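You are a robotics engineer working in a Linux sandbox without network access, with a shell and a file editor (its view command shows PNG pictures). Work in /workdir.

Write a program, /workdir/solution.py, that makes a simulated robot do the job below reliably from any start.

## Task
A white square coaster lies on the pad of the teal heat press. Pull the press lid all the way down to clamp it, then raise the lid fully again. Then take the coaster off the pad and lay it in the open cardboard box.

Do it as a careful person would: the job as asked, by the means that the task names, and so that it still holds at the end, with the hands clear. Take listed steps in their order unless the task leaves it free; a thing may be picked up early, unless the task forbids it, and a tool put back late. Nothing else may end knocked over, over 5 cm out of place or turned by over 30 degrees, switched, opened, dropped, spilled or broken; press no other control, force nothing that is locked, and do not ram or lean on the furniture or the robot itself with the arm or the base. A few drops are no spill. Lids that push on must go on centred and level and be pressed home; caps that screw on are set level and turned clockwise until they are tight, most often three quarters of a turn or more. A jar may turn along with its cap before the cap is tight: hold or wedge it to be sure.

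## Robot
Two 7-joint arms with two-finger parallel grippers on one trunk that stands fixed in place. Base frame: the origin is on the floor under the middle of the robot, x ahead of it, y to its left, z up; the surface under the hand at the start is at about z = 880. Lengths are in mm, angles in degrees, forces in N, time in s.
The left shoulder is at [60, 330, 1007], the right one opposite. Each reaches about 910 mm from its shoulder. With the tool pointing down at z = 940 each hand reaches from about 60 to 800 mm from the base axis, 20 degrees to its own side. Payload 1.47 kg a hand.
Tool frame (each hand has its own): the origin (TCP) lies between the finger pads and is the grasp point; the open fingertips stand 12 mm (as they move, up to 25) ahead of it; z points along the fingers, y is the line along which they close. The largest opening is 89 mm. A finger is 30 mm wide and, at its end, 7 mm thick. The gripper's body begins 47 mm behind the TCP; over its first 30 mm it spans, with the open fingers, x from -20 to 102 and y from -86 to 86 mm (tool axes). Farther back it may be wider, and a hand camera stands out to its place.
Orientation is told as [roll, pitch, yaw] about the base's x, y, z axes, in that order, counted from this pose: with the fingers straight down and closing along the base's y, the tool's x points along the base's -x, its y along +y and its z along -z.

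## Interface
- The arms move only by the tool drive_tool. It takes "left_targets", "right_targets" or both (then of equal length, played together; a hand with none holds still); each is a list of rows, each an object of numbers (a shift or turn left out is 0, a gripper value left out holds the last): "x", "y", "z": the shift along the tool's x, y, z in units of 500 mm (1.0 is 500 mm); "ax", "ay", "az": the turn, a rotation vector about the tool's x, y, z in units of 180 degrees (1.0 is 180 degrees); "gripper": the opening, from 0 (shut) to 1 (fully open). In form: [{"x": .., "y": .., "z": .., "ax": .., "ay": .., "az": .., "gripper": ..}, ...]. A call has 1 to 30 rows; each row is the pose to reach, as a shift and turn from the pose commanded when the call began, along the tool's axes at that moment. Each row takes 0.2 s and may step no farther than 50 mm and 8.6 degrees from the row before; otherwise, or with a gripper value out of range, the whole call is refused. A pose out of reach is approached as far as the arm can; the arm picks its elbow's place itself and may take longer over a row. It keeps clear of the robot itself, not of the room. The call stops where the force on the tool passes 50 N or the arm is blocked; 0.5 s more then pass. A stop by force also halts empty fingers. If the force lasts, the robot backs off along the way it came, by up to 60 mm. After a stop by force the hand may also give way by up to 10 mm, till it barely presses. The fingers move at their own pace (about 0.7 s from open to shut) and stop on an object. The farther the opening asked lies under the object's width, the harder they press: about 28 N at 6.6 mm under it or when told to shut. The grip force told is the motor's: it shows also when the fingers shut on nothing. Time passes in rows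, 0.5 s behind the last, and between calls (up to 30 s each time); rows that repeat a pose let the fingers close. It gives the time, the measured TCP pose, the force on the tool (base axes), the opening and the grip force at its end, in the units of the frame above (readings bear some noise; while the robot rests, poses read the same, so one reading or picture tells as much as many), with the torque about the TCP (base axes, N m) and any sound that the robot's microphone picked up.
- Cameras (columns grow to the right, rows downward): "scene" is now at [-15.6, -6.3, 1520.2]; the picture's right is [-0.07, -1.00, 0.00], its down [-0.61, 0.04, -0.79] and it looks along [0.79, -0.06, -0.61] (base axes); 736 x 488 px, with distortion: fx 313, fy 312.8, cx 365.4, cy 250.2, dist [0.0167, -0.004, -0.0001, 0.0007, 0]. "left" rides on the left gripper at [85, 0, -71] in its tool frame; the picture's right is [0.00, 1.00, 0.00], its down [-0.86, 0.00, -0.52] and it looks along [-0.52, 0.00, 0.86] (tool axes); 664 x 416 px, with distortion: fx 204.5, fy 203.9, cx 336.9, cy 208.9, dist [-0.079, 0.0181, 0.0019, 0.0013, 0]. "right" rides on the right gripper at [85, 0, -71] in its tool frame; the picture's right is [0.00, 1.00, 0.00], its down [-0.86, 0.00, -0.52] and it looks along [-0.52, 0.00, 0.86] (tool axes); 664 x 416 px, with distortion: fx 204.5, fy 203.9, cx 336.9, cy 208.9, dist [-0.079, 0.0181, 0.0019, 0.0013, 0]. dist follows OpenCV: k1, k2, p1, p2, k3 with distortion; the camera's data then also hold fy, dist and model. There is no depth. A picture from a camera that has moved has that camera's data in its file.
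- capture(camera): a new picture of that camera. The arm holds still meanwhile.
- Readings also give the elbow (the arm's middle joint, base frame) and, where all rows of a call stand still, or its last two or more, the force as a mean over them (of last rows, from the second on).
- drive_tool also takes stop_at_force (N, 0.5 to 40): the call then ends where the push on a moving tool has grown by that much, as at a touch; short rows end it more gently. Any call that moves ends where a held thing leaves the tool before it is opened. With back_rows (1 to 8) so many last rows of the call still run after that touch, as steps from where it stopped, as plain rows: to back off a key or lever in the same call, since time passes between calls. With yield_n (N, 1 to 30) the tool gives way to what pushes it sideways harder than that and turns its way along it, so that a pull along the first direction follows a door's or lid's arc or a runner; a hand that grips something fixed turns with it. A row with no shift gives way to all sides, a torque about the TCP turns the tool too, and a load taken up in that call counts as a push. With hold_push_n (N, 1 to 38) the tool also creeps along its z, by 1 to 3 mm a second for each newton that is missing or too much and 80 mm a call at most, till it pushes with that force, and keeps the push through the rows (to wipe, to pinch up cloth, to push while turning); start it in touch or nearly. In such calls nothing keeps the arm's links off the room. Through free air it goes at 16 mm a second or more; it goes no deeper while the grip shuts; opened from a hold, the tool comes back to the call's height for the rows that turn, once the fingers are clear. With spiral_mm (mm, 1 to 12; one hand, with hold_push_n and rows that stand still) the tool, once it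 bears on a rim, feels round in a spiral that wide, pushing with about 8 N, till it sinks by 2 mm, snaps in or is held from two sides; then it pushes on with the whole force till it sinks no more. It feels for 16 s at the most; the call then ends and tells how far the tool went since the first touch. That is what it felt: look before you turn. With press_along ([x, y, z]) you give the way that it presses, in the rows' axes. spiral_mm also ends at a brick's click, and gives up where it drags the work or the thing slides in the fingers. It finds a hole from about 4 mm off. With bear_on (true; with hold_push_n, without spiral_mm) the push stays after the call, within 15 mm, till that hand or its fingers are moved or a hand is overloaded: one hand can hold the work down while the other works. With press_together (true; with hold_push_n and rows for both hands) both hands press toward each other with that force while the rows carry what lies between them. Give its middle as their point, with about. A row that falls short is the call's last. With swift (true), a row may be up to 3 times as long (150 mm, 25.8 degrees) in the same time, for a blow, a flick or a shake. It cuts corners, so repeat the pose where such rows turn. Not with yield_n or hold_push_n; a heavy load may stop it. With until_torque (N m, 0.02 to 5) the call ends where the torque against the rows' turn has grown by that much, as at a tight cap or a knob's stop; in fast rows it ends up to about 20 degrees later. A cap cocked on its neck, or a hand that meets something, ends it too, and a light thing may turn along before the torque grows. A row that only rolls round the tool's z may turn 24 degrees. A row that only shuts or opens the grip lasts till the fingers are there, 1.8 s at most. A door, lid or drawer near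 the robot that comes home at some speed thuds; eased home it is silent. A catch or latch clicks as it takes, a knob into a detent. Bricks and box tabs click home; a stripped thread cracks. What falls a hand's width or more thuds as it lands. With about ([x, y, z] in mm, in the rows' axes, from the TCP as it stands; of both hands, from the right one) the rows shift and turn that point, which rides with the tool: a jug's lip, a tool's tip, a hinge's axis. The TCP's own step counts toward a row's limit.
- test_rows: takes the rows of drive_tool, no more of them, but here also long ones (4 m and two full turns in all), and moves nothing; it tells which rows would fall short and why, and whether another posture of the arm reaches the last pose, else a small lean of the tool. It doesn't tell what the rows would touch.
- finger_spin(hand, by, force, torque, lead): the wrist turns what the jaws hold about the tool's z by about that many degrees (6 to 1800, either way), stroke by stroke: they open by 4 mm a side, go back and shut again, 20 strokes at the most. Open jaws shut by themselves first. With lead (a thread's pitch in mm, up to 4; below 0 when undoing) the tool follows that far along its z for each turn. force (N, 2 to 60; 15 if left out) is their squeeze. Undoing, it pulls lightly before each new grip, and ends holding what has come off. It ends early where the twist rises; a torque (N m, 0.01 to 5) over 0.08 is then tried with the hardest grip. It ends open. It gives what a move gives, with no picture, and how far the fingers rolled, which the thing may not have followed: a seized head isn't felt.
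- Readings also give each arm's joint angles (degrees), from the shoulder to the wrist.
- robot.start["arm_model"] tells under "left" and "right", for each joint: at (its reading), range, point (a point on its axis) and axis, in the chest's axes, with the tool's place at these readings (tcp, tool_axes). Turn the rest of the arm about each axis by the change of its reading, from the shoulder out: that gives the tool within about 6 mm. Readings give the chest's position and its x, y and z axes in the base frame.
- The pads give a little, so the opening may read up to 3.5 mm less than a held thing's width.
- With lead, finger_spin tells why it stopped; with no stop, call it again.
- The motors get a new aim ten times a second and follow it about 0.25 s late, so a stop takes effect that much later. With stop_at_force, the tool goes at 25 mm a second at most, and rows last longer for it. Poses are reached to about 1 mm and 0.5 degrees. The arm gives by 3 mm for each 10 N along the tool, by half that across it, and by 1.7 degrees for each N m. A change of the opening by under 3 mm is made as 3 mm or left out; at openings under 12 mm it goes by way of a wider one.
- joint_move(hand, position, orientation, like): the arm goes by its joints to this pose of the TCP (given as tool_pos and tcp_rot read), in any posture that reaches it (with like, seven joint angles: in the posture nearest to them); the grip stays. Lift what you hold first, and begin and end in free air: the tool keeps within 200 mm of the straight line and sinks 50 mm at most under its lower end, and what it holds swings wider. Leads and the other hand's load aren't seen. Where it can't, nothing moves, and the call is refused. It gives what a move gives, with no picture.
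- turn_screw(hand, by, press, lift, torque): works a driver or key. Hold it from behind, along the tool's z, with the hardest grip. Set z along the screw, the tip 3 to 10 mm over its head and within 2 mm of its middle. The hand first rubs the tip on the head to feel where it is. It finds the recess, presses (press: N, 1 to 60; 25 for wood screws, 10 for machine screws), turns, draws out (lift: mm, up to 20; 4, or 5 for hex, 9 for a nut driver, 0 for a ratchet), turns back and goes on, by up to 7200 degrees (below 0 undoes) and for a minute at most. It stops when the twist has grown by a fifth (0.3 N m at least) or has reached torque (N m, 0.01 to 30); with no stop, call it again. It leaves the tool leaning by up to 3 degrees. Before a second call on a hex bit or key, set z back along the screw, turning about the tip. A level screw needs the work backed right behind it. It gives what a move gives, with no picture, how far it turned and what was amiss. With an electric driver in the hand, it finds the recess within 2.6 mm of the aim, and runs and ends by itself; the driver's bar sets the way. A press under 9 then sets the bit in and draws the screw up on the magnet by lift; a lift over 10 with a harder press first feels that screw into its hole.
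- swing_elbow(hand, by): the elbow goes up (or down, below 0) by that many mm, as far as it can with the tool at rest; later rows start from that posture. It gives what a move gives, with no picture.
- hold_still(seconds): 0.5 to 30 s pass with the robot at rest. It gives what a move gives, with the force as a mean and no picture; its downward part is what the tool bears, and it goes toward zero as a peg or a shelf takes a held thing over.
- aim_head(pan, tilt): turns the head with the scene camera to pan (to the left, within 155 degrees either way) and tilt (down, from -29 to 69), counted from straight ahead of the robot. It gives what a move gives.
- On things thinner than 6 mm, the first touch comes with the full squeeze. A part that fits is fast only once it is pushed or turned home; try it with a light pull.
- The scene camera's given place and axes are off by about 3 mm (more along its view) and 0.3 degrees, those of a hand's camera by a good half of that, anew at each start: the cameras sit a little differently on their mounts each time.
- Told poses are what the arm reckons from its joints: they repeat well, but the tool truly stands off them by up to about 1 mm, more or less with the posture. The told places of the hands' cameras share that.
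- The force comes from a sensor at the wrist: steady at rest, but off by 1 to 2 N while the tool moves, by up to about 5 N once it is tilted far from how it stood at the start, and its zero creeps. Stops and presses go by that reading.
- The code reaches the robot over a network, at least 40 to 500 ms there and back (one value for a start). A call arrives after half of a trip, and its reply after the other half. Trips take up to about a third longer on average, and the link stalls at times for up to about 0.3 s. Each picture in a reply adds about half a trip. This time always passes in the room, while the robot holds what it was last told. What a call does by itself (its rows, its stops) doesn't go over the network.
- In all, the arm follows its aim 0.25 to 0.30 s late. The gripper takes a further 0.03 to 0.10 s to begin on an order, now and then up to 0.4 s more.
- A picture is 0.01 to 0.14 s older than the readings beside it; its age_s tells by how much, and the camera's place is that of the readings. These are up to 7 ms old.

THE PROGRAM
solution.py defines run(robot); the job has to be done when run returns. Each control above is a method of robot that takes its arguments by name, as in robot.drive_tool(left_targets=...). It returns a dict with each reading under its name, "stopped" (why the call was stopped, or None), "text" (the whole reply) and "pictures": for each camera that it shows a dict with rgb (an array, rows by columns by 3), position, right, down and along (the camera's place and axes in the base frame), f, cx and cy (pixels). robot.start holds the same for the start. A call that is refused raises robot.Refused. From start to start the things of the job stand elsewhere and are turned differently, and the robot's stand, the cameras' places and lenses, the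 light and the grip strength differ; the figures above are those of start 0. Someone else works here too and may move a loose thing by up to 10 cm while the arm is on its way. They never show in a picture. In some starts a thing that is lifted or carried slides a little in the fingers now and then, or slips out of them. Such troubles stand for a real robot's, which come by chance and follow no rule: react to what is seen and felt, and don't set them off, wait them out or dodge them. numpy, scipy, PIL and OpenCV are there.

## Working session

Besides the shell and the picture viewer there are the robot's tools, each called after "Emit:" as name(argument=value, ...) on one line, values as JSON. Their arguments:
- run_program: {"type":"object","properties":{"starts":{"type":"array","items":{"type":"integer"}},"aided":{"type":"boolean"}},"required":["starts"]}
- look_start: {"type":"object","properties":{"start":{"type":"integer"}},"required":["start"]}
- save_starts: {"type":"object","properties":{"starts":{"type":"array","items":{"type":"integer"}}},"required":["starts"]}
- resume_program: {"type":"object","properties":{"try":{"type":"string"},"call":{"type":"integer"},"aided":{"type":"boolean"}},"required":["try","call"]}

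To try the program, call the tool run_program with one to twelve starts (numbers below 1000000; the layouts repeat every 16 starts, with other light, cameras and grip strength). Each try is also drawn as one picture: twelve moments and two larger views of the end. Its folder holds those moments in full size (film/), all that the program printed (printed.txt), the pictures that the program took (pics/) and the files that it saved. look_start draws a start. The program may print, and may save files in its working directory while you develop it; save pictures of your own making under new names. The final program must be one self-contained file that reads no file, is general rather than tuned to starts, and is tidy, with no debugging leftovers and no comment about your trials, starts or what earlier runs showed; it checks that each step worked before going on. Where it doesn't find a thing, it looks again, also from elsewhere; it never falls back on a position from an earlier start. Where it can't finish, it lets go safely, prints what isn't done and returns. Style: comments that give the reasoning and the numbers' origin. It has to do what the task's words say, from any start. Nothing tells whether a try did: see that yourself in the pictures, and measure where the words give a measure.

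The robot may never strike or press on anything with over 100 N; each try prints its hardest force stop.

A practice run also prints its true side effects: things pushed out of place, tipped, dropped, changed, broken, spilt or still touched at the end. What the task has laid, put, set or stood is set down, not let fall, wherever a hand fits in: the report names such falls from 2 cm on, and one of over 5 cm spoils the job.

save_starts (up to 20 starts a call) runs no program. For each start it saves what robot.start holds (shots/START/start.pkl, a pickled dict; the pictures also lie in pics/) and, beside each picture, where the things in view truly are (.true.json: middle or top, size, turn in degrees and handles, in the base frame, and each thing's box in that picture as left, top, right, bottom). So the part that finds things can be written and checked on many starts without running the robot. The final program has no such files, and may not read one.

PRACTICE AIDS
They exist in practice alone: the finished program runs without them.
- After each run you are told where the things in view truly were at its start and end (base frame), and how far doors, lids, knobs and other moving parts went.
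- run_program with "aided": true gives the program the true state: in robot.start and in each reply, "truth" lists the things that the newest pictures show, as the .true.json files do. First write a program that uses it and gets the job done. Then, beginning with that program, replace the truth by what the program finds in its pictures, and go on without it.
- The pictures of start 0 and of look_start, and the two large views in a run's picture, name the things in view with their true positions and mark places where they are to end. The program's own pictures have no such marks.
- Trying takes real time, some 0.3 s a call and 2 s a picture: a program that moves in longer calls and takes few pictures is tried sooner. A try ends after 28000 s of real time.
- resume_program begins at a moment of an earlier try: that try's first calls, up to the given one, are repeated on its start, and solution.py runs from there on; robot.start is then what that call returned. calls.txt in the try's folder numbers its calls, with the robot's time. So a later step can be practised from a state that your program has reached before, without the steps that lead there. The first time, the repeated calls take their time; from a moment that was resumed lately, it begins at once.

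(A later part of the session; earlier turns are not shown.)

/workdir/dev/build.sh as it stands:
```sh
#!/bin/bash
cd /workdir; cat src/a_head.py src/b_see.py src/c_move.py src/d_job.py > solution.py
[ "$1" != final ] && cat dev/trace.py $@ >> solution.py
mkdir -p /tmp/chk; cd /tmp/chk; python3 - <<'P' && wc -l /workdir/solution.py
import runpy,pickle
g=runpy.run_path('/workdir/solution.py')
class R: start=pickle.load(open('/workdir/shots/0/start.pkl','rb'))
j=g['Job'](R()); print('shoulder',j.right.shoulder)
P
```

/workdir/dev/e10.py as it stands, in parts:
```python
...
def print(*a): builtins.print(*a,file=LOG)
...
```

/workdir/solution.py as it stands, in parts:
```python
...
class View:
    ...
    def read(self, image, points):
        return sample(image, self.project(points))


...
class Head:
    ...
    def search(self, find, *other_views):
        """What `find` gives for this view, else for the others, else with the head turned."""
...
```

Emit:
run_program(starts=[70,68,71,77,74], aided=true)

```text
start 70: the program ran to its end; ended at 62 s after 49 calls; force stops 0; side effects: none; picture: runs/027_start70/film.png
truly, at the start (base frame, mm): heat press lid middle [665.0, 220.0, 1148.0], turned to 65.0 degrees (shut 0.0, open 65.0); coaster with transfer middle [590.0, 220.0, 957.0], turned 0.0 degrees; mailer top [373.0, -153.0, 884.0], turned 6.0 degrees; badge press lever middle [474.0, 605.0, 1183.0], turned to -0.0 degrees (shut 0.0, open 70.0); heat press  switch middle [388.0, 330.0, 913.0], turned to -0.0 degrees (shut 0.0, open 38.0); sticker pouch middle [350.0, -320.0, 882.0], turned -91.0 degrees; sticker pouch middle [350.0, -450.0, 882.0], turned -86.0 degrees; open mailer box middle [373.0, -153.0, 905.0], turned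 6.0 degrees; impulse sealer timer knob middle [511.0, -500.0, 909.0], turned to 0.0 degrees (shut 0.0, open 270.0); impulse sealer bar middle [658.0, -390.0, 997.0], turned to -0.0 degrees (shut 0.0, open 18.0); badge press upper die middle [480.0, 650.0, 1008.0], slid to -0.0 (shut 0.0, open 46.0); heat press middle [600.0, 220.0, 945.0], turned -90.0 degrees; impulse sealer middle [620.0, -400.0, 922.0], turned -90.0 degrees
truly, at the end (base frame, mm): heat press lid middle [665.0, 220.0, 1147.0], turned to 64.8 degrees (shut 0.0, open 65.0); coaster with transfer middle [408.0, -147.0, 886.0], turned 6.0 degrees; mailer top [375.0, -152.0, 884.0], turned 6.0 degrees; open mailer box middle [375.0, -152.0, 905.0], turned 6.0 degrees; sticker pouch middle [350.0, -320.0, 882.0], turned -91.0 degrees; badge press lever middle [474.0, 605.0, 1183.0], turned to -0.0 degrees (shut 0.0, open 70.0); sticker pouch middle [350.0, -450.0, 882.0], turned -86.0 degrees; impulse sealer bar middle [658.0, -390.0, 997.0], turned to -0.0 degrees (shut 0.0, open 18.0); impulse sealer middle [620.0, -400.0, 922.0], turned -90.0 degrees; impulse sealer timer knob middle [511.0, -500.0, 909.0], turned to 0.0 degrees (shut 0.0, open 270.0); badge press upper die middle [480.0, 650.0, 1008.0], slid to -0.0 (shut 0.0, open 46.0); heat press  switch middle [388.0, 330.0, 913.0], turned to -0.0 degrees (shut 0.0, open 38.0)
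truly, parts that move: heat press lid turns from 0 (shut) to 65 (open) degrees: 65 at the start, 64.8 to 65 on the way, 64.8 at the end; badge press lever turns from 0 (shut) to 70 (open) degrees: -0 at the start, -0 to -0 on the way, -0 at the end; heat press  switch turns from 0 (shut) to 38 (open) degrees: -0 at the start, -0 to -0 on the way, -0 at the end; impulse sealer timer knob turns from 0 (shut) to 270 (open) degrees: 0 at the start, 0 to 0 on the way, 0 at the end; impulse sealer bar turns from 0 (shut) to 18 (open) degrees: -0 at the start, -0 to -0 on the way, -0 at the end; badge press upper die slides from 0 (shut) to 46 (open) mm: -0 at the start, -0 to -0 on the way, -0 at the end
Trying again: the box has been moved.
Done: the lid was clamped and raised again, and the coaster lies in the box.

start 68: the program ran to its end; ended at 94 s after 56 calls; force stops 0; side effects: none; picture: runs/027_start68/film.png
truly, at the start (base frame, mm): heat press lid middle [615.0, 120.0, 1148.0], turned to 65.0 degrees (shut 0.0, open 65.0); coaster with transfer middle [540.0, 120.0, 957.0], turned 0.0 degrees; mailer top [529.0, -152.0, 884.0], turned -11.0 degrees; badge press lever middle [424.0, 505.0, 1183.0], turned to -0.0 degrees (shut 0.0, open 70.0); badge press upper die middle [430.0, 550.0, 1008.0], slid to -0.0 (shut 0.0, open 46.0); heat press  switch middle [338.0, 230.0, 913.0], turned to -0.0 degrees (shut 0.0, open 38.0); sticker pouch middle [300.0, -420.0, 882.0], turned -91.0 degrees; impulse sealer bar middle [608.0, -490.0, 997.0], turned to -0.0 degrees (shut 0.0, open 18.0); sticker pouch middle [300.0, -550.0, 882.0], turned -86.0 degrees; open mailer box middle [529.0, -152.0, 905.0], turned -11.0 degrees; impulse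 sealer middle [570.0, -500.0, 922.0], turned -90.0 degrees; impulse sealer timer knob middle [461.0, -600.0, 909.0], turned to 0.0 degrees (shut 0.0, open 270.0); heat press middle [550.0, 120.0, 945.0], turned -90.0 degrees
truly, at the end (base frame, mm): heat press lid middle [615.0, 120.0, 1147.0], turned to 64.8 degrees (shut 0.0, open 65.0); coaster with transfer middle [565.0, -158.0, 886.0], turned -11.0 degrees; mailer top [532.0, -153.0, 884.0], turned -11.0 degrees; open mailer box middle [532.0, -153.0, 905.0], turned -11.0 degrees; badge press lever middle [424.0, 505.0, 1183.0], turned to -0.0 degrees (shut 0.0, open 70.0); heat press middle [550.0, 120.0, 945.0], turned -90.0 degrees; impulse sealer bar middle [608.0, -490.0, 997.0], turned to -0.0 degrees (shut 0.0, open 18.0); impulse sealer middle [570.0, -500.0, 922.0], turned -90.0 degrees; sticker pouch middle [300.0, -420.0, 882.0], turned -91.0 degrees; badge press upper die middle [430.0, 550.0, 1008.0], slid to -0.0 (shut 0.0, open 46.0); heat press plug middle [821.0, 120.0, 1150.0], turned -90.0 degrees; heat press  switch middle [338.0, 230.0, 913.0], turned to -0.0 degrees (shut 0.0, open 38.0); impulse sealer cord middle [787.0, -500.0, 973.0]
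truly, parts that move: heat press lid turns from 0 (shut) to 65 (open) degrees: 65 at the start, 64.8 to 65 on the way, 64.8 at the end; badge press lever turns from 0 (shut) to 70 (open) degrees: -0 at the start, -0 to -0 on the way, -0 at the end; badge press upper die slides from 0 (shut) to 46 (open) mm: -0 at the start, -0 to -0 on the way, -0 at the end; heat press  switch turns from 0 (shut) to 38 (open) degrees: -0 at the start, -0 to -0 on the way, -0 at the end; impulse sealer bar turns from 0 (shut) to 18 (open) degrees: -0 at the start, -0 to -0 on the way, -0 at the end; impulse sealer timer knob turns from 0 (shut) to 270 (open) degrees: 0 at the start, 0 to 0 on the way, 0 at the end
Trying again: the box has been moved.
Done: the lid was clamped and raised again, and the coaster lies in the box.

start 71: the program ran to its end; ended at 84 s after 52 calls; force stops 0; side effects: none; picture: runs/027_start71/film.png
truly, at the start (base frame, mm): heat press lid middle [615.0, 170.0, 1148.0], turned to 65.0 degrees (shut 0.0, open 65.0); coaster with transfer middle [540.0, 170.0, 957.0], turned 0.0 degrees; mailer top [501.0, -93.0, 884.0], turned 93.0 degrees; badge press lever middle [424.0, 555.0, 1183.0], turned to -0.0 degrees (shut 0.0, open 70.0); heat press  switch middle [338.0, 280.0, 913.0], turned to -0.0 degrees (shut 0.0, open 38.0); sticker pouch middle [300.0, -370.0, 882.0], turned -91.0 degrees; badge press upper die middle [430.0, 600.0, 1008.0], slid to -0.0 (shut 0.0, open 46.0); impulse sealer bar middle [608.0, -440.0, 997.0], turned to -0.0 degrees (shut 0.0, open 18.0); sticker pouch middle [300.0, -500.0, 882.0], turned -86.0 degrees; impulse sealer timer knob middle [461.0, -550.0, 909.0], turned to 0.0 degrees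 (shut 0.0, open 270.0); heat press middle [550.0, 170.0, 945.0], turned -90.0 degrees; impulse sealer middle [570.0, -450.0, 922.0], turned -90.0 degrees; open mailer box middle [501.0, -93.0, 905.0], turned 93.0 degrees
truly, at the end (base frame, mm): heat press lid middle [615.0, 170.0, 1147.0], turned to 64.8 degrees (shut 0.0, open 65.0); coaster with transfer middle [527.0, -90.0, 886.0], turned 3.0 degrees; mailer top [503.0, -93.0, 884.0], turned 93.0 degrees; open mailer box middle [503.0, -93.0, 905.0], turned 93.0 degrees; badge press lever middle [424.0, 555.0, 1183.0], turned to -0.0 degrees (shut 0.0, open 70.0); heat press middle [550.0, 170.0, 945.0], turned -90.0 degrees; impulse sealer bar middle [608.0, -440.0, 997.0], turned to -0.0 degrees (shut 0.0, open 18.0); sticker pouch middle [300.0, -370.0, 882.0], turned -91.0 degrees; impulse sealer middle [570.0, -450.0, 922.0], turned -90.0 degrees; badge press upper die middle [430.0, 600.0, 1008.0], slid to -0.0 (shut 0.0, open 46.0); heat press  switch middle [338.0, 280.0, 913.0], turned to -0.0 degrees (shut 0.0, open 38.0); heat press plug middle [821.0, 170.0, 1150.0], turned -90.0 degrees
truly, parts that move: heat press lid turns from 0 (shut) to 65 (open) degrees: 65 at the start, 64.8 to 65 on the way, 64.8 at the end; badge press lever turns from 0 (shut) to 70 (open) degrees: -0 at the start, -0 to -0 on the way, -0 at the end; heat press  switch turns from 0 (shut) to 38 (open) degrees: -0 at the start, -0 to -0 on the way, -0 at the end; badge press upper die slides from 0 (shut) to 46 (open) mm: -0 at the start, -0 to -0 on the way, -0 at the end; impulse sealer bar turns from 0 (shut) to 18 (open) degrees: -0 at the start, -0 to -0 on the way, -0 at the end; impulse sealer timer knob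 turns from 0 (shut) to 270 (open) degrees: 0 at the start, 0 to 0 on the way, 0 at the end
Trying again: the box has been moved.
Done: the lid was clamped and raised again, and the coaster lies in the box.

start 77: the program ran to its end; ended at 66 s after 52 calls; force stops 0; side effects: none; picture: runs/027_start77/film.png
truly, at the start (base frame, mm): heat press lid middle [615.0, 120.0, 1148.0], turned to 65.0 degrees (shut 0.0, open 65.0); coaster with transfer middle [540.0, 120.0, 957.0], turned 0.0 degrees; mailer top [489.0, -213.0, 884.0], turned -34.0 degrees; badge press lever middle [424.0, 505.0, 1183.0], turned to -0.0 degrees (shut 0.0, open 70.0); badge press upper die middle [430.0, 550.0, 1008.0], slid to -0.0 (shut 0.0, open 46.0); heat press  switch middle [338.0, 230.0, 913.0], turned to -0.0 degrees (shut 0.0, open 38.0); sticker pouch middle [300.0, -420.0, 882.0], turned -91.0 degrees; open mailer box middle [489.0, -213.0, 905.0], turned -34.0 degrees; impulse sealer bar middle [608.0, -490.0, 997.0], turned to -0.0 degrees (shut 0.0, open 18.0); sticker pouch middle [300.0, -550.0, 882.0], turned -86.0 degrees; impulse sealer middle [570.0, -500.0, 922.0], turned -90.0 degrees; impulse sealer timer knob middle [461.0, -600.0, 909.0], turned to 0.0 degrees (shut 0.0, open 270.0); heat press middle [550.0, 120.0, 945.0], turned -90.0 degrees
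truly, at the end (base frame, mm): heat press lid middle [615.0, 120.0, 1147.0], turned to 64.8 degrees (shut 0.0, open 65.0); coaster with transfer middle [480.0, 81.0, 957.0], turned -1.0 degrees; mailer top [489.0, -213.0, 884.0], turned -34.0 degrees; heat press middle [550.0, 120.0, 945.0], turned -90.0 degrees; badge press lever middle [424.0, 505.0, 1183.0], turned to -0.0 degrees (shut 0.0, open 70.0); heat press  switch middle [338.0, 230.0, 913.0], turned to -0.0 degrees (shut 0.0, open 38.0); open mailer box middle [489.0, -213.0, 905.0], turned -34.0 degrees; badge press upper die middle [430.0, 550.0, 1008.0], slid to -0.0 (shut 0.0, open 46.0)
truly, parts that move: heat press lid turns from 0 (shut) to 65 (open) degrees: 65 at the start, 64.8 to 65 on the way, 64.8 at the end; badge press lever turns from 0 (shut) to 70 (open) degrees: -0 at the start, -0 to -0 on the way, -0 at the end; badge press upper die slides from 0 (shut) to 46 (open) mm: -0 at the start, -0 to -0 on the way, -0 at the end; heat press  switch turns from 0 (shut) to 38 (open) degrees: -0 at the start, -0 to -0 on the way, -0 at the end; impulse sealer bar turns from 0 (shut) to 18 (open) degrees: -0 at the start, -0 to -0 on the way, -0 at the end; impulse sealer timer knob turns from 0 (shut) to 270 (open) degrees: 0 at the start, 0 to 0 on the way, 0 at the end
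Trying again: the box has been moved.
Trying again: the box has been moved.
Trying again: the box has been moved.
Trying again: the box has been moved.
Not done: laying the coaster in the box; the box has been moved.

start 74: the program ran to its end; ended at 75 s after 58 calls; force stops 0; side effects: none; picture: runs/027_start74/film.png
truly, at the start (base frame, mm): heat press lid middle [665.0, 220.0, 1148.0], turned to 65.0 degrees (shut 0.0, open 65.0); coaster with transfer middle [590.0, 220.0, 957.0], turned 0.0 degrees; mailer top [443.0, -71.0, 884.0], turned 119.0 degrees; badge press lever middle [474.0, 605.0, 1183.0], turned to -0.0 degrees (shut 0.0, open 70.0); heat press  switch middle [388.0, 330.0, 913.0], turned to -0.0 degrees (shut 0.0, open 38.0); sticker pouch middle [350.0, -320.0, 882.0], turned -91.0 degrees; sticker pouch middle [350.0, -450.0, 882.0], turned -86.0 degrees; impulse sealer timer knob middle [511.0, -500.0, 909.0], turned to 0.0 degrees (shut 0.0, open 270.0); impulse sealer bar middle [658.0, -390.0, 997.0], turned to -0.0 degrees (shut 0.0, open 18.0); badge press upper die middle [480.0, 650.0, 1008.0], slid to -0.0 (shut 0.0, open 46.0); heat press middle [600.0, 220.0, 945.0], turned -90.0 degrees; open mailer box middle [443.0, -71.0, 905.0], turned 119.0 degrees; impulse sealer middle [620.0, -400.0, 922.0], turned -90.0 degrees
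truly, at the end (base frame, mm): heat press lid middle [665.0, 220.0, 1147.0], turned to 64.7 degrees (shut 0.0, open 65.0); coaster with transfer middle [532.0, 182.0, 957.0], turned 0.0 degrees; mailer top [443.0, -71.0, 884.0], turned 119.0 degrees; heat press middle [600.0, 220.0, 945.0], turned -90.0 degrees; heat press  switch middle [388.0, 330.0, 913.0], turned to -0.0 degrees (shut 0.0, open 38.0); badge press lever middle [474.0, 605.0, 1183.0], turned to -0.0 degrees (shut 0.0, open 70.0); open mailer box middle [443.0, -71.0, 905.0], turned 119.0 degrees; badge press upper die middle [480.0, 650.0, 1008.0], slid to -0.0 (shut 0.0, open 46.0)
truly, parts that move: heat press lid turns from 0 (shut) to 65 (open) degrees: 65 at the start, 64.7 to 65 on the way, 64.7 at the end; badge press lever turns from 0 (shut) to 70 (open) degrees: -0 at the start, -0 to -0 on the way, -0 at the end; heat press  switch turns from 0 (shut) to 38 (open) degrees: -0 at the start, -0 to -0 on the way, -0 at the end; impulse sealer timer knob turns from 0 (shut) to 270 (open) degrees: 0 at the start, 0 to 0 on the way, 0 at the end; impulse sealer bar turns from 0 (shut) to 18 (open) degrees: -0 at the start, -0 to -0 on the way, -0 at the end; badge press upper die slides from 0 (shut) to 46 (open) mm: -0 at the start, -0 to -0 on the way, -0 at the end
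Trying again: the box has been moved.
Trying again: the box has been moved.
Trying again: the box has been moved.
Trying again: the box has been moved.
Not done: laying the coaster in the box; the box has been moved.
```

```bash
cd /workdir; dev/build.sh final; cp solution.py dev/good_027_final.py; python3 -m pyflakes solution.py 2>&1 | head; awk 'length>110{print FILENAME":"FNR": "length}' solution.py; python3 - <<'P'
import re,ast
s=open('/workdir/solution.py').read(); t=ast.parse(s)
names=set()
for n in ast.walk(t):
    if isinstance(n,(ast.FunctionDef,ast.ClassDef)): names.add(n.name)
    if isinstance(n,ast.Assign):
        for x in n.targets:
            for y in ast.walk(x):
                if isinstance(y,ast.Name) and y.id.isupper(): names.add(y.id)
                if isinstance(y,ast.Attribute): names.add(y.attr)
print('used once:',[n for n in sorted(names) if len(re.findall(r'\b'+n+r'\b',s))<2])
print([l for l in s.split('\n') if re.search(r'truth|open\(|pickle|trial|start \d|earlier run',l)])
P
```

```text
shoulder [  60.3 -330.  1007.1]
1158 /workdir/solution.py
python3.13: No module named pyflakes
solution.py:807: 112
used once: ['run']
['    def misses(trial):', '        return [((view.project(trial.at + points @ trial.axes.T) - marks) * outward).sum(1)']
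```

Emit:
run_program(starts=[100,101,102,103,104,105,106,107], aided=false)

```text
start 100: the program ran to its end; ended at 101 s after 85 calls; force stops 0; side effects: none; picture: runs/028_start100/film.png
truly, at the start (base frame, mm): heat press lid middle [615.0, 120.0, 1148.0], turned to 65.0 degrees (shut 0.0, open 65.0); coaster with transfer middle [540.0, 120.0, 957.0], turned 0.0 degrees; mailer top [529.0, -152.0, 884.0], turned -11.0 degrees; badge press lever middle [424.0, 505.0, 1183.0], turned to -0.0 degrees (shut 0.0, open 70.0); badge press upper die middle [430.0, 550.0, 1008.0], slid to -0.0 (shut 0.0, open 46.0); heat press  switch middle [338.0, 230.0, 913.0], turned to -0.0 degrees (shut 0.0, open 38.0); sticker pouch middle [300.0, -420.0, 882.0], turned -91.0 degrees; impulse sealer bar middle [608.0, -490.0, 997.0], turned to -0.0 degrees (shut 0.0, open 18.0); sticker pouch middle [300.0, -550.0, 882.0], turned -86.0 degrees; open mailer box middle [529.0, -152.0, 905.0], turned -11.0 degrees; impulse sealer middle [570.0, -500.0, 922.0], turned -90.0 degrees; impulse sealer timer knob middle [461.0, -600.0, 909.0], turned to 0.0 degrees (shut 0.0, open 270.0); heat press middle [550.0, 120.0, 945.0], turned -90.0 degrees
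truly, at the end (base frame, mm): heat press lid middle [615.0, 120.0, 1148.0], turned to 64.9 degrees (shut 0.0, open 65.0); coaster with transfer middle [568.0, -144.0, 886.0], turned -10.0 degrees; mailer top [532.0, -153.0, 884.0], turned -10.0 degrees; open mailer box middle [532.0, -153.0, 905.0], turned -10.0 degrees; badge press lever middle [424.0, 505.0, 1183.0], turned to -0.0 degrees (shut 0.0, open 70.0); heat press middle [550.0, 120.0, 945.0], turned -90.0 degrees; impulse sealer bar middle [608.0, -490.0, 997.0], turned to -0.0 degrees (shut 0.0, open 18.0); impulse sealer middle [570.0, -500.0, 922.0], turned -90.0 degrees; sticker pouch middle [300.0, -420.0, 882.0], turned -91.0 degrees; heat press cord middle [808.0, 120.0, 1001.0]; badge press upper die middle [430.0, 550.0, 1008.0], slid to -0.0 (shut 0.0, open 46.0); heat press plug middle [821.0, 120.0, 1150.0], turned -90.0 degrees; heat press  switch middle [338.0, 230.0, 913.0], turned to -0.0 degrees (shut 0.0, open 38.0); impulse sealer cord middle [787.0, -500.0, 973.0]
truly, parts that move: heat press lid turns from 0 (shut) to 65 (open) degrees: 65 at the start, 0.1 to 65 on the way, 64.9 at the end; badge press lever turns from 0 (shut) to 70 (open) degrees: -0 at the start, -0 to -0 on the way, -0 at the end; badge press upper die slides from 0 (shut) to 46 (open) mm: -0 at the start, -0 to -0 on the way, -0 at the end; heat press  switch turns from 0 (shut) to 38 (open) degrees: -0 at the start, -0 to -0 on the way, -0 at the end; impulse sealer bar turns from 0 (shut) to 18 (open) degrees: -0 at the start, -0 to -0 on the way, -0 at the end; impulse sealer timer knob turns from 0 (shut) to 270 (open) degrees: 0 at the start, 0 to 0 on the way, 0 at the end
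Done: the lid was clamped and raised again, and the coaster lies in the box.

start 101: the program ran to its end; ended at 118 s after 98 calls; force stops 0; side effects: none; picture: runs/028_start101/film.png
truly, at the start (base frame, mm): heat press lid middle [615.0, 220.0, 1148.0], turned to 65.0 degrees (shut 0.0, open 65.0); coaster with transfer middle [540.0, 220.0, 957.0], turned 0.0 degrees; mailer top [272.0, -40.0, 884.0], turned -92.0 degrees; badge press lever middle [424.0, 605.0, 1183.0], turned to -0.0 degrees (shut 0.0, open 70.0); heat press  switch middle [338.0, 330.0, 913.0], turned to -0.0 degrees (shut 0.0, open 38.0); sticker pouch middle [300.0, -320.0, 882.0], turned -91.0 degrees; heat press middle [550.0, 220.0, 945.0], turned -90.0 degrees; sticker pouch middle [300.0, -450.0, 882.0], turned -86.0 degrees; impulse sealer bar middle [608.0, -390.0, 997.0], turned to -0.0 degrees (shut 0.0, open 18.0); impulse sealer timer knob middle [461.0, -500.0, 909.0], turned to 0.0 degrees (shut 0.0, open 270.0); badge press upper die middle [430.0, 650.0, 1008.0], slid to -0.0 (shut 0.0, open 46.0); impulse sealer middle [570.0, -400.0, 922.0], turned -90.0 degrees; heat press plug middle [821.0, 220.0, 1150.0], turned -90.0 degrees; open mailer box middle [272.0, -40.0, 905.0], turned -92.0 degrees
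truly, at the end (base frame, mm): heat press lid middle [615.0, 220.0, 1147.0], turned to 64.8 degrees (shut 0.0, open 65.0); coaster with transfer middle [300.0, -38.0, 886.0], turned -1.0 degrees; mailer top [277.0, -40.0, 884.0], turned -91.0 degrees; open mailer box middle [277.0, -40.0, 905.0], turned -91.0 degrees; badge press lever middle [424.0, 605.0, 1183.0], turned to -0.0 degrees (shut 0.0, open 70.0); sticker pouch middle [300.0, -320.0, 882.0], turned -91.0 degrees; badge press upper die middle [430.0, 650.0, 1008.0], slid to -0.0 (shut 0.0, open 46.0); heat press middle [550.0, 220.0, 945.0], turned -90.0 degrees; sticker pouch middle [300.0, -450.0, 882.0], turned -86.0 degrees
truly, parts that move: heat press lid turns from 0 (shut) to 65 (open) degrees: 65 at the start, 0.1 to 65 on the way, 64.8 at the end; badge press lever turns from 0 (shut) to 70 (open) degrees: -0 at the start, -0 to -0 on the way, -0 at the end; heat press  switch turns from 0 (shut) to 38 (open) degrees: -0 at the start, -0 to -0 on the way, -0 at the end; impulse sealer bar turns from 0 (shut) to 18 (open) degrees: -0 at the start, -0 to -0 on the way, -0 at the end; impulse sealer timer knob turns from 0 (shut) to 270 (open) degrees: 0 at the start, 0 to 0 on the way, 0 at the end; badge press upper die slides from 0 (shut) to 46 (open) mm: -0 at the start, -0 to -0 on the way, -0 at the end
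Done: the lid was clamped and raised again, and the coaster lies in the box.

start 102: the program ran to its end; ended at 101 s after 84 calls; force stops 0; side effects: none; picture: runs/028_start102/film.png
truly, at the start (base frame, mm): heat press lid middle [665.0, 220.0, 1148.0], turned to 65.0 degrees (shut 0.0, open 65.0); coaster with transfer middle [590.0, 220.0, 957.0], turned 0.0 degrees; mailer top [373.0, -153.0, 884.0], turned 6.0 degrees; badge press lever middle [474.0, 605.0, 1183.0], turned to -0.0 degrees (shut 0.0, open 70.0); heat press  switch middle [388.0, 330.0, 913.0], turned to -0.0 degrees (shut 0.0, open 38.0); sticker pouch middle [350.0, -320.0, 882.0], turned -91.0 degrees; sticker pouch middle [350.0, -450.0, 882.0], turned -86.0 degrees; open mailer box middle [373.0, -153.0, 905.0], turned 6.0 degrees; impulse sealer timer knob middle [511.0, -500.0, 909.0], turned to 0.0 degrees (shut 0.0, open 270.0); impulse sealer bar middle [658.0, -390.0, 997.0], turned to -0.0 degrees (shut 0.0, open 18.0); badge press upper die middle [480.0, 650.0, 1008.0], slid to -0.0 (shut 0.0, open 46.0); heat press middle [600.0, 220.0, 945.0], turned -90.0 degrees; impulse sealer middle [620.0, -400.0, 922.0], turned -90.0 degrees
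truly, at the end (base frame, mm): heat press lid middle [665.0, 220.0, 1148.0], turned to 64.9 degrees (shut 0.0, open 65.0); coaster with transfer middle [408.0, -147.0, 886.0], turned 6.0 degrees; mailer top [376.0, -152.0, 884.0], turned 6.0 degrees; open mailer box middle [376.0, -152.0, 905.0], turned 6.0 degrees; sticker pouch middle [350.0, -320.0, 882.0], turned -91.0 degrees; badge press lever middle [474.0, 605.0, 1183.0], turned to -0.0 degrees (shut 0.0, open 70.0); sticker pouch middle [350.0, -450.0, 882.0], turned -86.0 degrees; impulse sealer bar middle [658.0, -390.0, 997.0], turned to -0.0 degrees (shut 0.0, open 18.0); impulse sealer middle [620.0, -400.0, 922.0], turned -90.0 degrees; impulse sealer timer knob middle [511.0, -500.0, 909.0], turned to 0.0 degrees (shut 0.0, open 270.0); badge press upper die middle [480.0, 650.0, 1008.0], slid to -0.0 (shut 0.0, open 46.0); heat press  switch middle [388.0, 330.0, 913.0], turned to -0.0 degrees (shut 0.0, open 38.0)
truly, parts that move: heat press lid turns from 0 (shut) to 65 (open) degrees: 65 at the start, 0.1 to 65 on the way, 64.9 at the end; badge press lever turns from 0 (shut) to 70 (open) degrees: -0 at the start, -0 to -0 on the way, -0 at the end; heat press  switch turns from 0 (shut) to 38 (open) degrees: -0 at the start, -0 to -0 on the way, -0 at the end; impulse sealer timer knob turns from 0 (shut) to 270 (open) degrees: 0 at the start, 0 to 0 on the way, 0 at the end; impulse sealer bar turns from 0 (shut) to 18 (open) degrees: -0 at the start, -0 to -0 on the way, -0 at the end; badge press upper die slides from 0 (shut) to 46 (open) mm: -0 at the start, -0 to -0 on the way, -0 at the end
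Done: the lid was clamped and raised again, and the coaster lies in the box.

start 103: the program ran to its end; ended at 118 s after 84 calls; force stops 0; side effects: none; picture: runs/028_start103/film.png
truly, at the start (base frame, mm): heat press lid middle [615.0, 170.0, 1148.0], turned to 65.0 degrees (shut 0.0, open 65.0); coaster with transfer middle [540.0, 170.0, 957.0], turned 0.0 degrees; mailer top [501.0, -93.0, 884.0], turned 93.0 degrees; badge press lever middle [424.0, 555.0, 1183.0], turned to -0.0 degrees (shut 0.0, open 70.0); heat press  switch middle [338.0, 280.0, 913.0], turned to -0.0 degrees (shut 0.0, open 38.0); sticker pouch middle [300.0, -370.0, 882.0], turned -91.0 degrees; badge press upper die middle [430.0, 600.0, 1008.0], slid to -0.0 (shut 0.0, open 46.0); impulse sealer bar middle [608.0, -440.0, 997.0], turned to -0.0 degrees (shut 0.0, open 18.0); sticker pouch middle [300.0, -500.0, 882.0], turned -86.0 degrees; impulse sealer timer knob middle [461.0, -550.0, 909.0], turned to 0.0 degrees (shut 0.0, open 270.0); heat press middle [550.0, 170.0, 945.0], turned -90.0 degrees; impulse sealer middle [570.0, -450.0, 922.0], turned -90.0 degrees; open mailer box middle [501.0, -93.0, 905.0], turned 93.0 degrees
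truly, at the end (base frame, mm): heat press lid middle [615.0, 170.0, 1147.0], turned to 64.8 degrees (shut 0.0, open 65.0); coaster with transfer middle [528.0, -88.0, 886.0], turned 4.0 degrees; mailer top [505.0, -93.0, 884.0], turned 94.0 degrees; open mailer box middle [505.0, -93.0, 905.0], turned 94.0 degrees; badge press lever middle [424.0, 555.0, 1183.0], turned to -0.0 degrees (shut 0.0, open 70.0); heat press middle [550.0, 170.0, 945.0], turned -90.0 degrees; impulse sealer bar middle [608.0, -440.0, 997.0], turned to -0.0 degrees (shut 0.0, open 18.0); sticker pouch middle [300.0, -370.0, 882.0], turned -91.0 degrees; impulse sealer middle [570.0, -450.0, 922.0], turned -90.0 degrees; badge press upper die middle [430.0, 600.0, 1008.0], slid to -0.0 (shut 0.0, open 46.0); heat press cord middle [808.0, 170.0, 1001.0]; heat press  switch middle [338.0, 280.0, 913.0], turned to -0.0 degrees (shut 0.0, open 38.0); heat press plug middle [821.0, 170.0, 1150.0], turned -90.0 degrees
truly, parts that move: heat press lid turns from 0 (shut) to 65 (open) degrees: 65 at the start, 0.1 to 65 on the way, 64.8 at the end; badge press lever turns from 0 (shut) to 70 (open) degrees: -0 at the start, -0 to -0 on the way, -0 at the end; heat press  switch turns from 0 (shut) to 38 (open) degrees: -0 at the start, -0 to -0 on the way, -0 at the end; badge press upper die slides from 0 (shut) to 46 (open) mm: -0 at the start, -0 to -0 on the way, -0 at the end; impulse sealer bar turns from 0 (shut) to 18 (open) degrees: -0 at the start, -0 to -0 on the way, -0 at the end; impulse sealer timer knob turns from 0 (shut) to 270 (open) degrees: 0 at the start, 0 to 0 on the way, 0 at the end
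Done: the lid was clamped and raised again, and the coaster lies in the box.

start 104: the program ran to its end; ended at 118 s after 89 calls; force stops 0; side effects: none; picture: runs/028_start104/film.png
truly, at the start (base frame, mm): heat press lid middle [615.0, 120.0, 1148.0], turned to 65.0 degrees (shut 0.0, open 65.0); coaster with transfer middle [540.0, 120.0, 957.0], turned 0.0 degrees; mailer top [500.0, -186.0, 884.0], turned 68.0 degrees; badge press lever middle [424.0, 505.0, 1183.0], turned to -0.0 degrees (shut 0.0, open 70.0); badge press upper die middle [430.0, 550.0, 1008.0], slid to -0.0 (shut 0.0, open 46.0); heat press  switch middle [338.0, 230.0, 913.0], turned to -0.0 degrees (shut 0.0, open 38.0); sticker pouch middle [300.0, -420.0, 882.0], turned -91.0 degrees; impulse sealer bar middle [608.0, -490.0, 997.0], turned to -0.0 degrees (shut 0.0, open 18.0); open mailer box middle [500.0, -186.0, 905.0], turned 68.0 degrees; sticker pouch middle [300.0, -550.0, 882.0], turned -86.0 degrees; impulse sealer middle [570.0, -500.0, 922.0], turned -90.0 degrees; impulse sealer timer knob middle [461.0, -600.0, 909.0], turned to 0.0 degrees (shut 0.0, open 270.0); heat press middle [550.0, 120.0, 945.0], turned -90.0 degrees
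truly, at the end (base frame, mm): heat press lid middle [615.0, 120.0, 1147.0], turned to 64.8 degrees (shut 0.0, open 65.0); coaster with transfer middle [526.0, -192.0, 886.0], turned -22.0 degrees; mailer top [503.0, -187.0, 884.0], turned 68.0 degrees; open mailer box middle [503.0, -187.0, 905.0], turned 68.0 degrees; badge press lever middle [424.0, 505.0, 1183.0], turned to -0.0 degrees (shut 0.0, open 70.0); impulse sealer bar middle [608.0, -490.0, 997.0], turned to -0.0 degrees (shut 0.0, open 18.0); heat press middle [550.0, 120.0, 945.0], turned -90.0 degrees; sticker pouch middle [300.0, -420.0, 882.0], turned -91.0 degrees; impulse sealer middle [570.0, -500.0, 922.0], turned -90.0 degrees; badge press upper die middle [430.0, 550.0, 1008.0], slid to -0.0 (shut 0.0, open 46.0); heat press  switch middle [338.0, 230.0, 913.0], turned to -0.0 degrees (shut 0.0, open 38.0); impulse sealer timer knob middle [461.0, -600.0, 909.0], turned to 0.0 degrees (shut 0.0, open 270.0); impulse sealer cord middle [787.0, -500.0, 973.0]; sticker pouch middle [300.0, -550.0, 882.0], turned -86.0 degrees; heat press cord middle [808.0, 120.0, 1001.0]
truly, parts that move: heat press lid turns from 0 (shut) to 65 (open) degrees: 65 at the start, 0.1 to 65 on the way, 64.8 at the end; badge press lever turns from 0 (shut) to 70 (open) degrees: -0 at the start, -0 to -0 on the way, -0 at the end; badge press upper die slides from 0 (shut) to 46 (open) mm: -0 at the start, -0 to -0 on the way, -0 at the end; heat press  switch turns from 0 (shut) to 38 (open) degrees: -0 at the start, -0 to -0 on the way, -0 at the end; impulse sealer bar turns from 0 (shut) to 18 (open) degrees: -0 at the start, -0 to -0 on the way, -0 at the end; impulse sealer timer knob turns from 0 (shut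) to 270 (open) degrees: 0 at the start, 0 to 0 on the way, 0 at the end
Done: the lid was clamped and raised again, and the coaster lies in the box.

start 105: the program ran to its end; ended at 172 s after 110 calls; force stops 0; side effects: none; picture: runs/028_start105/film.png
truly, at the start (base frame, mm): heat press lid middle [665.0, 170.0, 1148.0], turned to 65.0 degrees (shut 0.0, open 65.0); coaster with transfer middle [590.0, 170.0, 957.0], turned 0.0 degrees; mailer top [355.0, -96.0, 884.0], turned 81.0 degrees; badge press lever middle [474.0, 555.0, 1183.0], turned to -0.0 degrees (shut 0.0, open 70.0); heat press  switch middle [388.0, 280.0, 913.0], turned to -0.0 degrees (shut 0.0, open 38.0); sticker pouch middle [350.0, -370.0, 882.0], turned -91.0 degrees; badge press upper die middle [480.0, 600.0, 1008.0], slid to -0.0 (shut 0.0, open 46.0); sticker pouch middle [350.0, -500.0, 882.0], turned -86.0 degrees; open mailer box middle [355.0, -96.0, 905.0], turned 81.0 degrees; impulse sealer bar middle [658.0, -440.0, 997.0], turned to -0.0 degrees (shut 0.0, open 18.0); impulse sealer timer knob middle [511.0, -550.0, 909.0], turned to 0.0 degrees (shut 0.0, open 270.0); heat press middle [600.0, 170.0, 945.0], turned -90.0 degrees
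truly, at the end (base frame, mm): heat press lid middle [665.0, 170.0, 1147.0], turned to 64.7 degrees (shut 0.0, open 65.0); coaster with transfer middle [381.0, -100.0, 886.0], turned -9.0 degrees; mailer top [358.0, -97.0, 884.0], turned 81.0 degrees; open mailer box middle [358.0, -97.0, 905.0], turned 81.0 degrees; badge press lever middle [474.0, 555.0, 1183.0], turned to -0.0 degrees (shut 0.0, open 70.0); sticker pouch middle [350.0, -370.0, 882.0], turned -91.0 degrees; heat press middle [600.0, 170.0, 945.0], turned -90.0 degrees; heat press  switch middle [388.0, 280.0, 913.0], turned to -0.0 degrees (shut 0.0, open 38.0); badge press upper die middle [480.0, 600.0, 1008.0], slid to -0.0 (shut 0.0, open 46.0); sticker pouch middle [350.0, -500.0, 882.0], turned -86.0 degrees
truly, parts that move: heat press lid turns from 0 (shut) to 65 (open) degrees: 65 at the start, 0.1 to 65 on the way, 64.7 at the end; badge press lever turns from 0 (shut) to 70 (open) degrees: -0 at the start, -0 to -0 on the way, -0 at the end; heat press  switch turns from 0 (shut) to 38 (open) degrees: -0 at the start, -0 to -0 on the way, -0 at the end; badge press upper die slides from 0 (shut) to 46 (open) mm: -0 at the start, -0 to -0 on the way, -0 at the end; impulse sealer bar turns from 0 (shut) to 18 (open) degrees: -0 at the start, -0 to -0 on the way, -0 at the end; impulse sealer timer knob turns from 0 (shut) to 270 (open) degrees: 0 at the start, 0 to 0 on the way, 0 at the end
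Trying again: the coaster slipped out of the fingers.
Done: the lid was clamped and raised again, and the coaster lies in the box.

start 106: the program ran to its end; ended at 123 s after 86 calls; force stops 0; side effects: none; picture: runs/028_start106/film.png
truly, at the start (base frame, mm): heat press lid middle [665.0, 220.0, 1148.0], turned to 65.0 degrees (shut 0.0, open 65.0); coaster with transfer middle [590.0, 220.0, 957.0], turned 0.0 degrees; mailer top [443.0, -71.0, 884.0], turned 119.0 degrees; badge press lever middle [474.0, 605.0, 1183.0], turned to -0.0 degrees (shut 0.0, open 70.0); heat press  switch middle [388.0, 330.0, 913.0], turned to -0.0 degrees (shut 0.0, open 38.0); sticker pouch middle [350.0, -320.0, 882.0], turned -91.0 degrees; sticker pouch middle [350.0, -450.0, 882.0], turned -86.0 degrees; impulse sealer timer knob middle [511.0, -500.0, 909.0], turned to 0.0 degrees (shut 0.0, open 270.0); impulse sealer bar middle [658.0, -390.0, 997.0], turned to -0.0 degrees (shut 0.0, open 18.0); badge press upper die middle [480.0, 650.0, 1008.0], slid to -0.0 (shut 0.0, open 46.0); heat press middle [600.0, 220.0, 945.0], turned -90.0 degrees; open mailer box middle [443.0, -71.0, 905.0], turned 119.0 degrees; impulse sealer middle [620.0, -400.0, 922.0], turned -90.0 degrees
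truly, at the end (base frame, mm): heat press lid middle [665.0, 220.0, 1148.0], turned to 64.8 degrees (shut 0.0, open 65.0); coaster with transfer middle [464.0, -57.0, 886.0], turned 29.0 degrees; mailer top [445.0, -70.0, 884.0], turned 119.0 degrees; open mailer box middle [445.0, -70.0, 905.0], turned 119.0 degrees; badge press lever middle [474.0, 605.0, 1183.0], turned to -0.0 degrees (shut 0.0, open 70.0); sticker pouch middle [350.0, -320.0, 882.0], turned -91.0 degrees; heat press middle [600.0, 220.0, 945.0], turned -90.0 degrees; impulse sealer bar middle [658.0, -390.0, 997.0], turned to -0.0 degrees (shut 0.0, open 18.0); impulse sealer middle [620.0, -400.0, 922.0], turned -90.0 degrees; sticker pouch middle [350.0, -450.0, 882.0], turned -86.0 degrees; badge press upper die middle [480.0, 650.0, 1008.0], slid to -0.0 (shut 0.0, open 46.0); heat press  switch middle [388.0, 330.0, 913.0], turned to -0.0 degrees (shut 0.0, open 38.0)
truly, parts that move: heat press lid turns from 0 (shut) to 65 (open) degrees: 65 at the start, 0.1 to 65 on the way, 64.8 at the end; badge press lever turns from 0 (shut) to 70 (open) degrees: -0 at the start, -0 to -0 on the way, -0 at the end; heat press  switch turns from 0 (shut) to 38 (open) degrees: -0 at the start, -0 to -0 on the way, -0 at the end; impulse sealer timer knob turns from 0 (shut) to 270 (open) degrees: 0 at the start, 0 to 0 on the way, 0 at the end; impulse sealer bar turns from 0 (shut) to 18 (open) degrees: -0 at the start, -0 to -0 on the way, -0 at the end; badge press upper die slides from 0 (shut) to 46 (open) mm: -0 at the start, -0 to -0 on the way, -0 at the end
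Done: the lid was clamped and raised again, and the coaster lies in the box.

start 107: the program ran to its end; ended at 123 s after 84 calls; force stops 0; side effects: none; picture: runs/028_start107/film.png
truly, at the start (base frame, mm): heat press lid middle [615.0, 170.0, 1148.0], turned to 65.0 degrees (shut 0.0, open 65.0); coaster with transfer middle [540.0, 170.0, 957.0], turned 0.0 degrees; mailer top [504.0, -107.0, 884.0], turned -141.0 degrees; badge press lever middle [424.0, 555.0, 1183.0], turned to -0.0 degrees (shut 0.0, open 70.0); heat press  switch middle [338.0, 280.0, 913.0], turned to -0.0 degrees (shut 0.0, open 38.0); sticker pouch middle [300.0, -370.0, 882.0], turned -91.0 degrees; badge press upper die middle [430.0, 600.0, 1008.0], slid to -0.0 (shut 0.0, open 46.0); impulse sealer bar middle [608.0, -440.0, 997.0], turned to -0.0 degrees (shut 0.0, open 18.0); sticker pouch middle [300.0, -500.0, 882.0], turned -86.0 degrees; impulse sealer timer knob middle [461.0, -550.0, 909.0], turned to 0.0 degrees (shut 0.0, open 270.0); heat press middle [550.0, 170.0, 945.0], turned -90.0 degrees; impulse sealer middle [570.0, -450.0, 922.0], turned -90.0 degrees; open mailer box middle [504.0, -107.0, 905.0], turned -141.0 degrees
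truly, at the end (base frame, mm): heat press lid middle [615.0, 170.0, 1147.0], turned to 64.8 degrees (shut 0.0, open 65.0); coaster with transfer middle [530.0, -80.0, 886.0], turned 39.0 degrees; mailer top [507.0, -105.0, 884.0], turned -141.0 degrees; open mailer box middle [507.0, -105.0, 905.0], turned -141.0 degrees; badge press lever middle [424.0, 555.0, 1183.0], turned to -0.0 degrees (shut 0.0, open 70.0); heat press middle [550.0, 170.0, 945.0], turned -90.0 degrees; impulse sealer bar middle [608.0, -440.0, 997.0], turned to -0.0 degrees (shut 0.0, open 18.0); sticker pouch middle [300.0, -370.0, 882.0], turned -91.0 degrees; impulse sealer middle [570.0, -450.0, 922.0], turned -90.0 degrees; badge press upper die middle [430.0, 600.0, 1008.0], slid to -0.0 (shut 0.0, open 46.0); heat press cord middle [808.0, 170.0, 1001.0]; heat press plug middle [821.0, 170.0, 1150.0], turned -90.0 degrees; heat press  switch middle [338.0, 280.0, 913.0], turned to -0.0 degrees (shut 0.0, open 38.0)
truly, parts that move: heat press lid turns from 0 (shut) to 65 (open) degrees: 65 at the start, 0.1 to 65 on the way, 64.8 at the end; badge press lever turns from 0 (shut) to 70 (open) degrees: -0 at the start, -0 to -0 on the way, -0 at the end; heat press  switch turns from 0 (shut) to 38 (open) degrees: -0 at the start, -0 to -0 on the way, -0 at the end; badge press upper die slides from 0 (shut) to 46 (open) mm: -0 at the start, -0 to -0 on the way, -0 at the end; impulse sealer bar turns from 0 (shut) to 18 (open) degrees: -0 at the start, -0 to -0 on the way, -0 at the end; impulse sealer timer knob turns from 0 (shut) to 270 (open) degrees: 0 at the start, 0 to 0 on the way, 0 at the end
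Done: the lid was clamped and raised again, and the coaster lies in the box.
```

View /workdir/runs/028_start105/film.png

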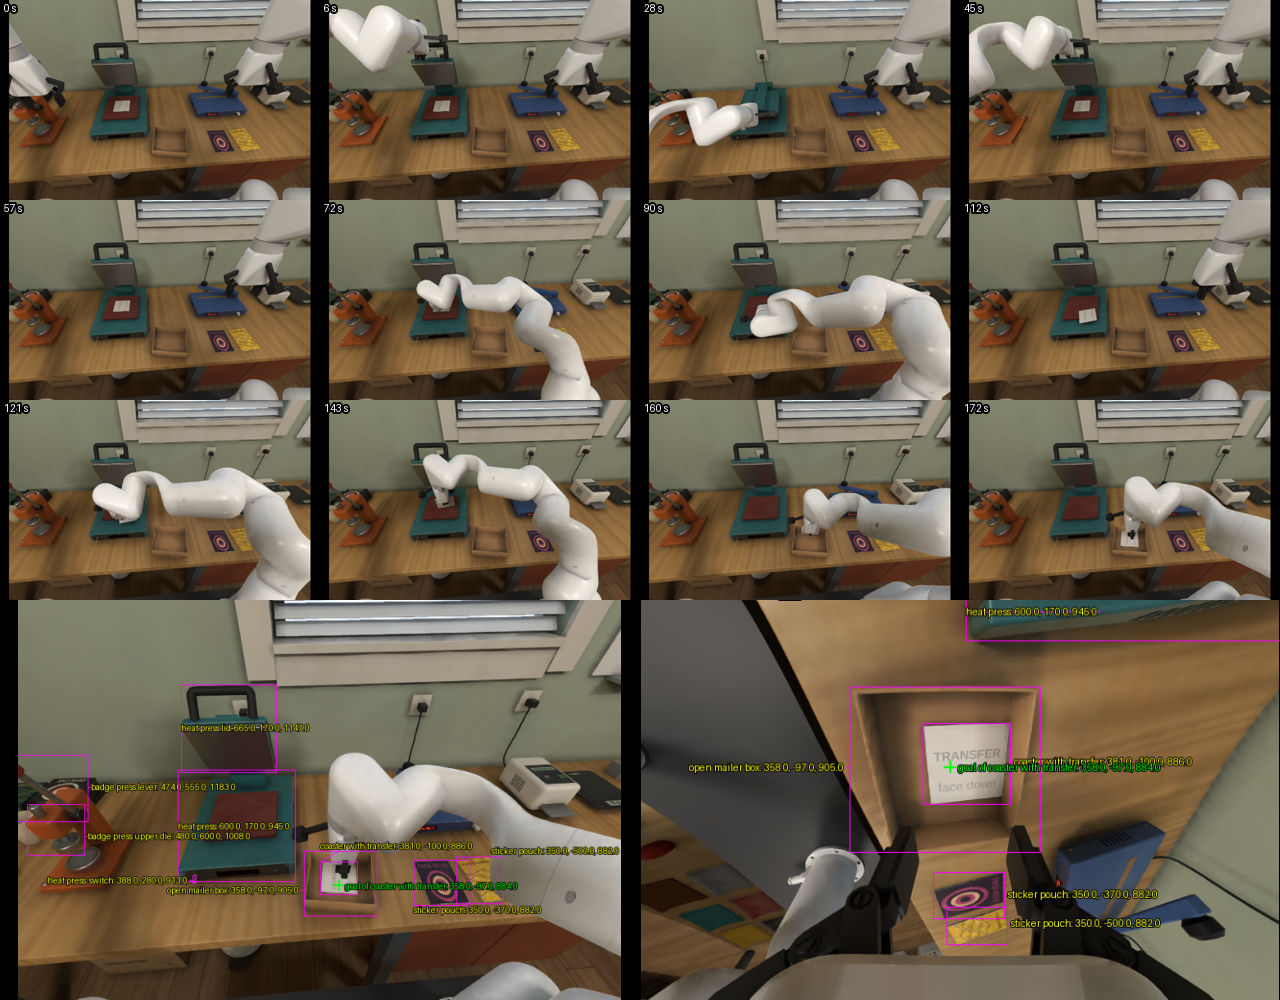

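```bash
cd /workdir; ls runs/028_start105 runs/028_start105/pics | head -70; cat runs/028_start105/printed.txt; cat runs/028_start101/calls.txt | awk '{printf "%s:%s ",$1,$4}'; sed -n 800,812p solution.py
```

```text
runs/028_start105:
calls.txt
film
film.png
pics
printed.txt
solution.py

runs/028_start105/pics:
000_left.json
000_left.png
000_right.json
000_right.png
000_scene.json
000_scene.png
001_scene.json
001_scene.png
003_left.json
003_left.png
004_left.json
004_left.png
006_scene.json
006_scene.png
048_left.json
048_left.png
051_right.json
051_right.png
052_scene.json
052_scene.png
053_right.json
053_right.png
054_scene.json
054_scene.png
055_right.json
055_right.png
056_scene.json
056_scene.png
060_right.json
060_right.png
064_right.json
064_right.png
069_right.json
069_right.png
071_right.json
071_right.png
092_right.json
092_right.png
093_scene.json
093_scene.png
094_right.json
094_right.png
095_scene.json
095_scene.png
096_right.json
096_right.png
097_scene.json
097_scene.png
101_right.json
101_right.png
103_right.json
103_right.png
116_scene.json
116_scene.png
119_right.json
119_right.png
120_scene.json
120_scene.png
121_scene.json
121_scene.png
123_scene.json
Trying again: the coaster slipped out of the fingers.
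Done: the lid was clamped and raised again, and the coaster lies in the box.
1:capture 2:drive_tool 3:capture 4:capture 5:capture 6:drive_tool 7:drive_tool 8:drive_tool 9:drive_tool 10:drive_tool 11:drive_tool 12:drive_tool 13:drive_tool 14:drive_tool 15:drive_tool 16:drive_tool 17:drive_tool 18:drive_tool 19:drive_tool 20:drive_tool 21:drive_tool 22:drive_tool 23:drive_tool 24:drive_tool 25:drive_tool 26:drive_tool 27:drive_tool 28:drive_tool 29:drive_tool 30:drive_tool 31:drive_tool 32:drive_tool 33:drive_tool 34:drive_tool 35:drive_tool 36:drive_tool 37:drive_tool 38:drive_tool 39:capture 40:drive_tool 41:capture 42:capture 43:capture 44:capture 45:capture 46:capture 47:drive_tool 48:drive_tool 49:capture 50:drive_tool 51:drive_tool 52:capture 53:drive_tool 54:drive_tool 55:drive_tool 56:capture 57:drive_tool 58:drive_tool 59:capture 60:drive_tool 61:drive_tool 62:drive_tool 63:capture 64:drive_tool 65:drive_tool 66:capture 67:drive_tool 68:drive_tool 69:drive_tool 70:capture 71:drive_tool 72:capture 73:drive_tool 74:drive_tool 75:drive_tool 76:drive_tool 77:drive_tool 78:drive_tool 79:drive_tool 80:drive_tool 81:drive_tool 82:drive_tool 83:capture 84:drive_tool 85:drive_tool 86:capture 87:capture 88:capture 89:drive_tool 90:capture 91:drive_tool 92:capture 93:drive_tool 94:drive_tool 95:drive_tool 96:drive_tool 97:capture 98:capture             end = np.clip(goal.at + offset, *self.ZONE)
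            way = [(end, yaw + twist)]
            # The coaster follows a twist only while it slides, so make a short way longer.
            if np.linalg.norm(goal.at - middle) < 40:
                way.insert(0, (end / 2, yaw + twist / 2))
            top = pad.at + (hand.heel_height() - pad.at[2]) * Z
            # 4 N on the rubber tips is enough to take the coaster along.
            hand.move(*[gripping(heel_at(top + pad.axes @ point, slant(angle, pitch))) for point, angle in way],
                      step=10, hold_push_n=4, press_along=(-Z @ axes).tolist())
        hand.move(hand.shifted(20 * Z))

    def overhangs(self, coaster):
        """Whether the finger can get 20 mm under the near edge without meeting the pad."""
```

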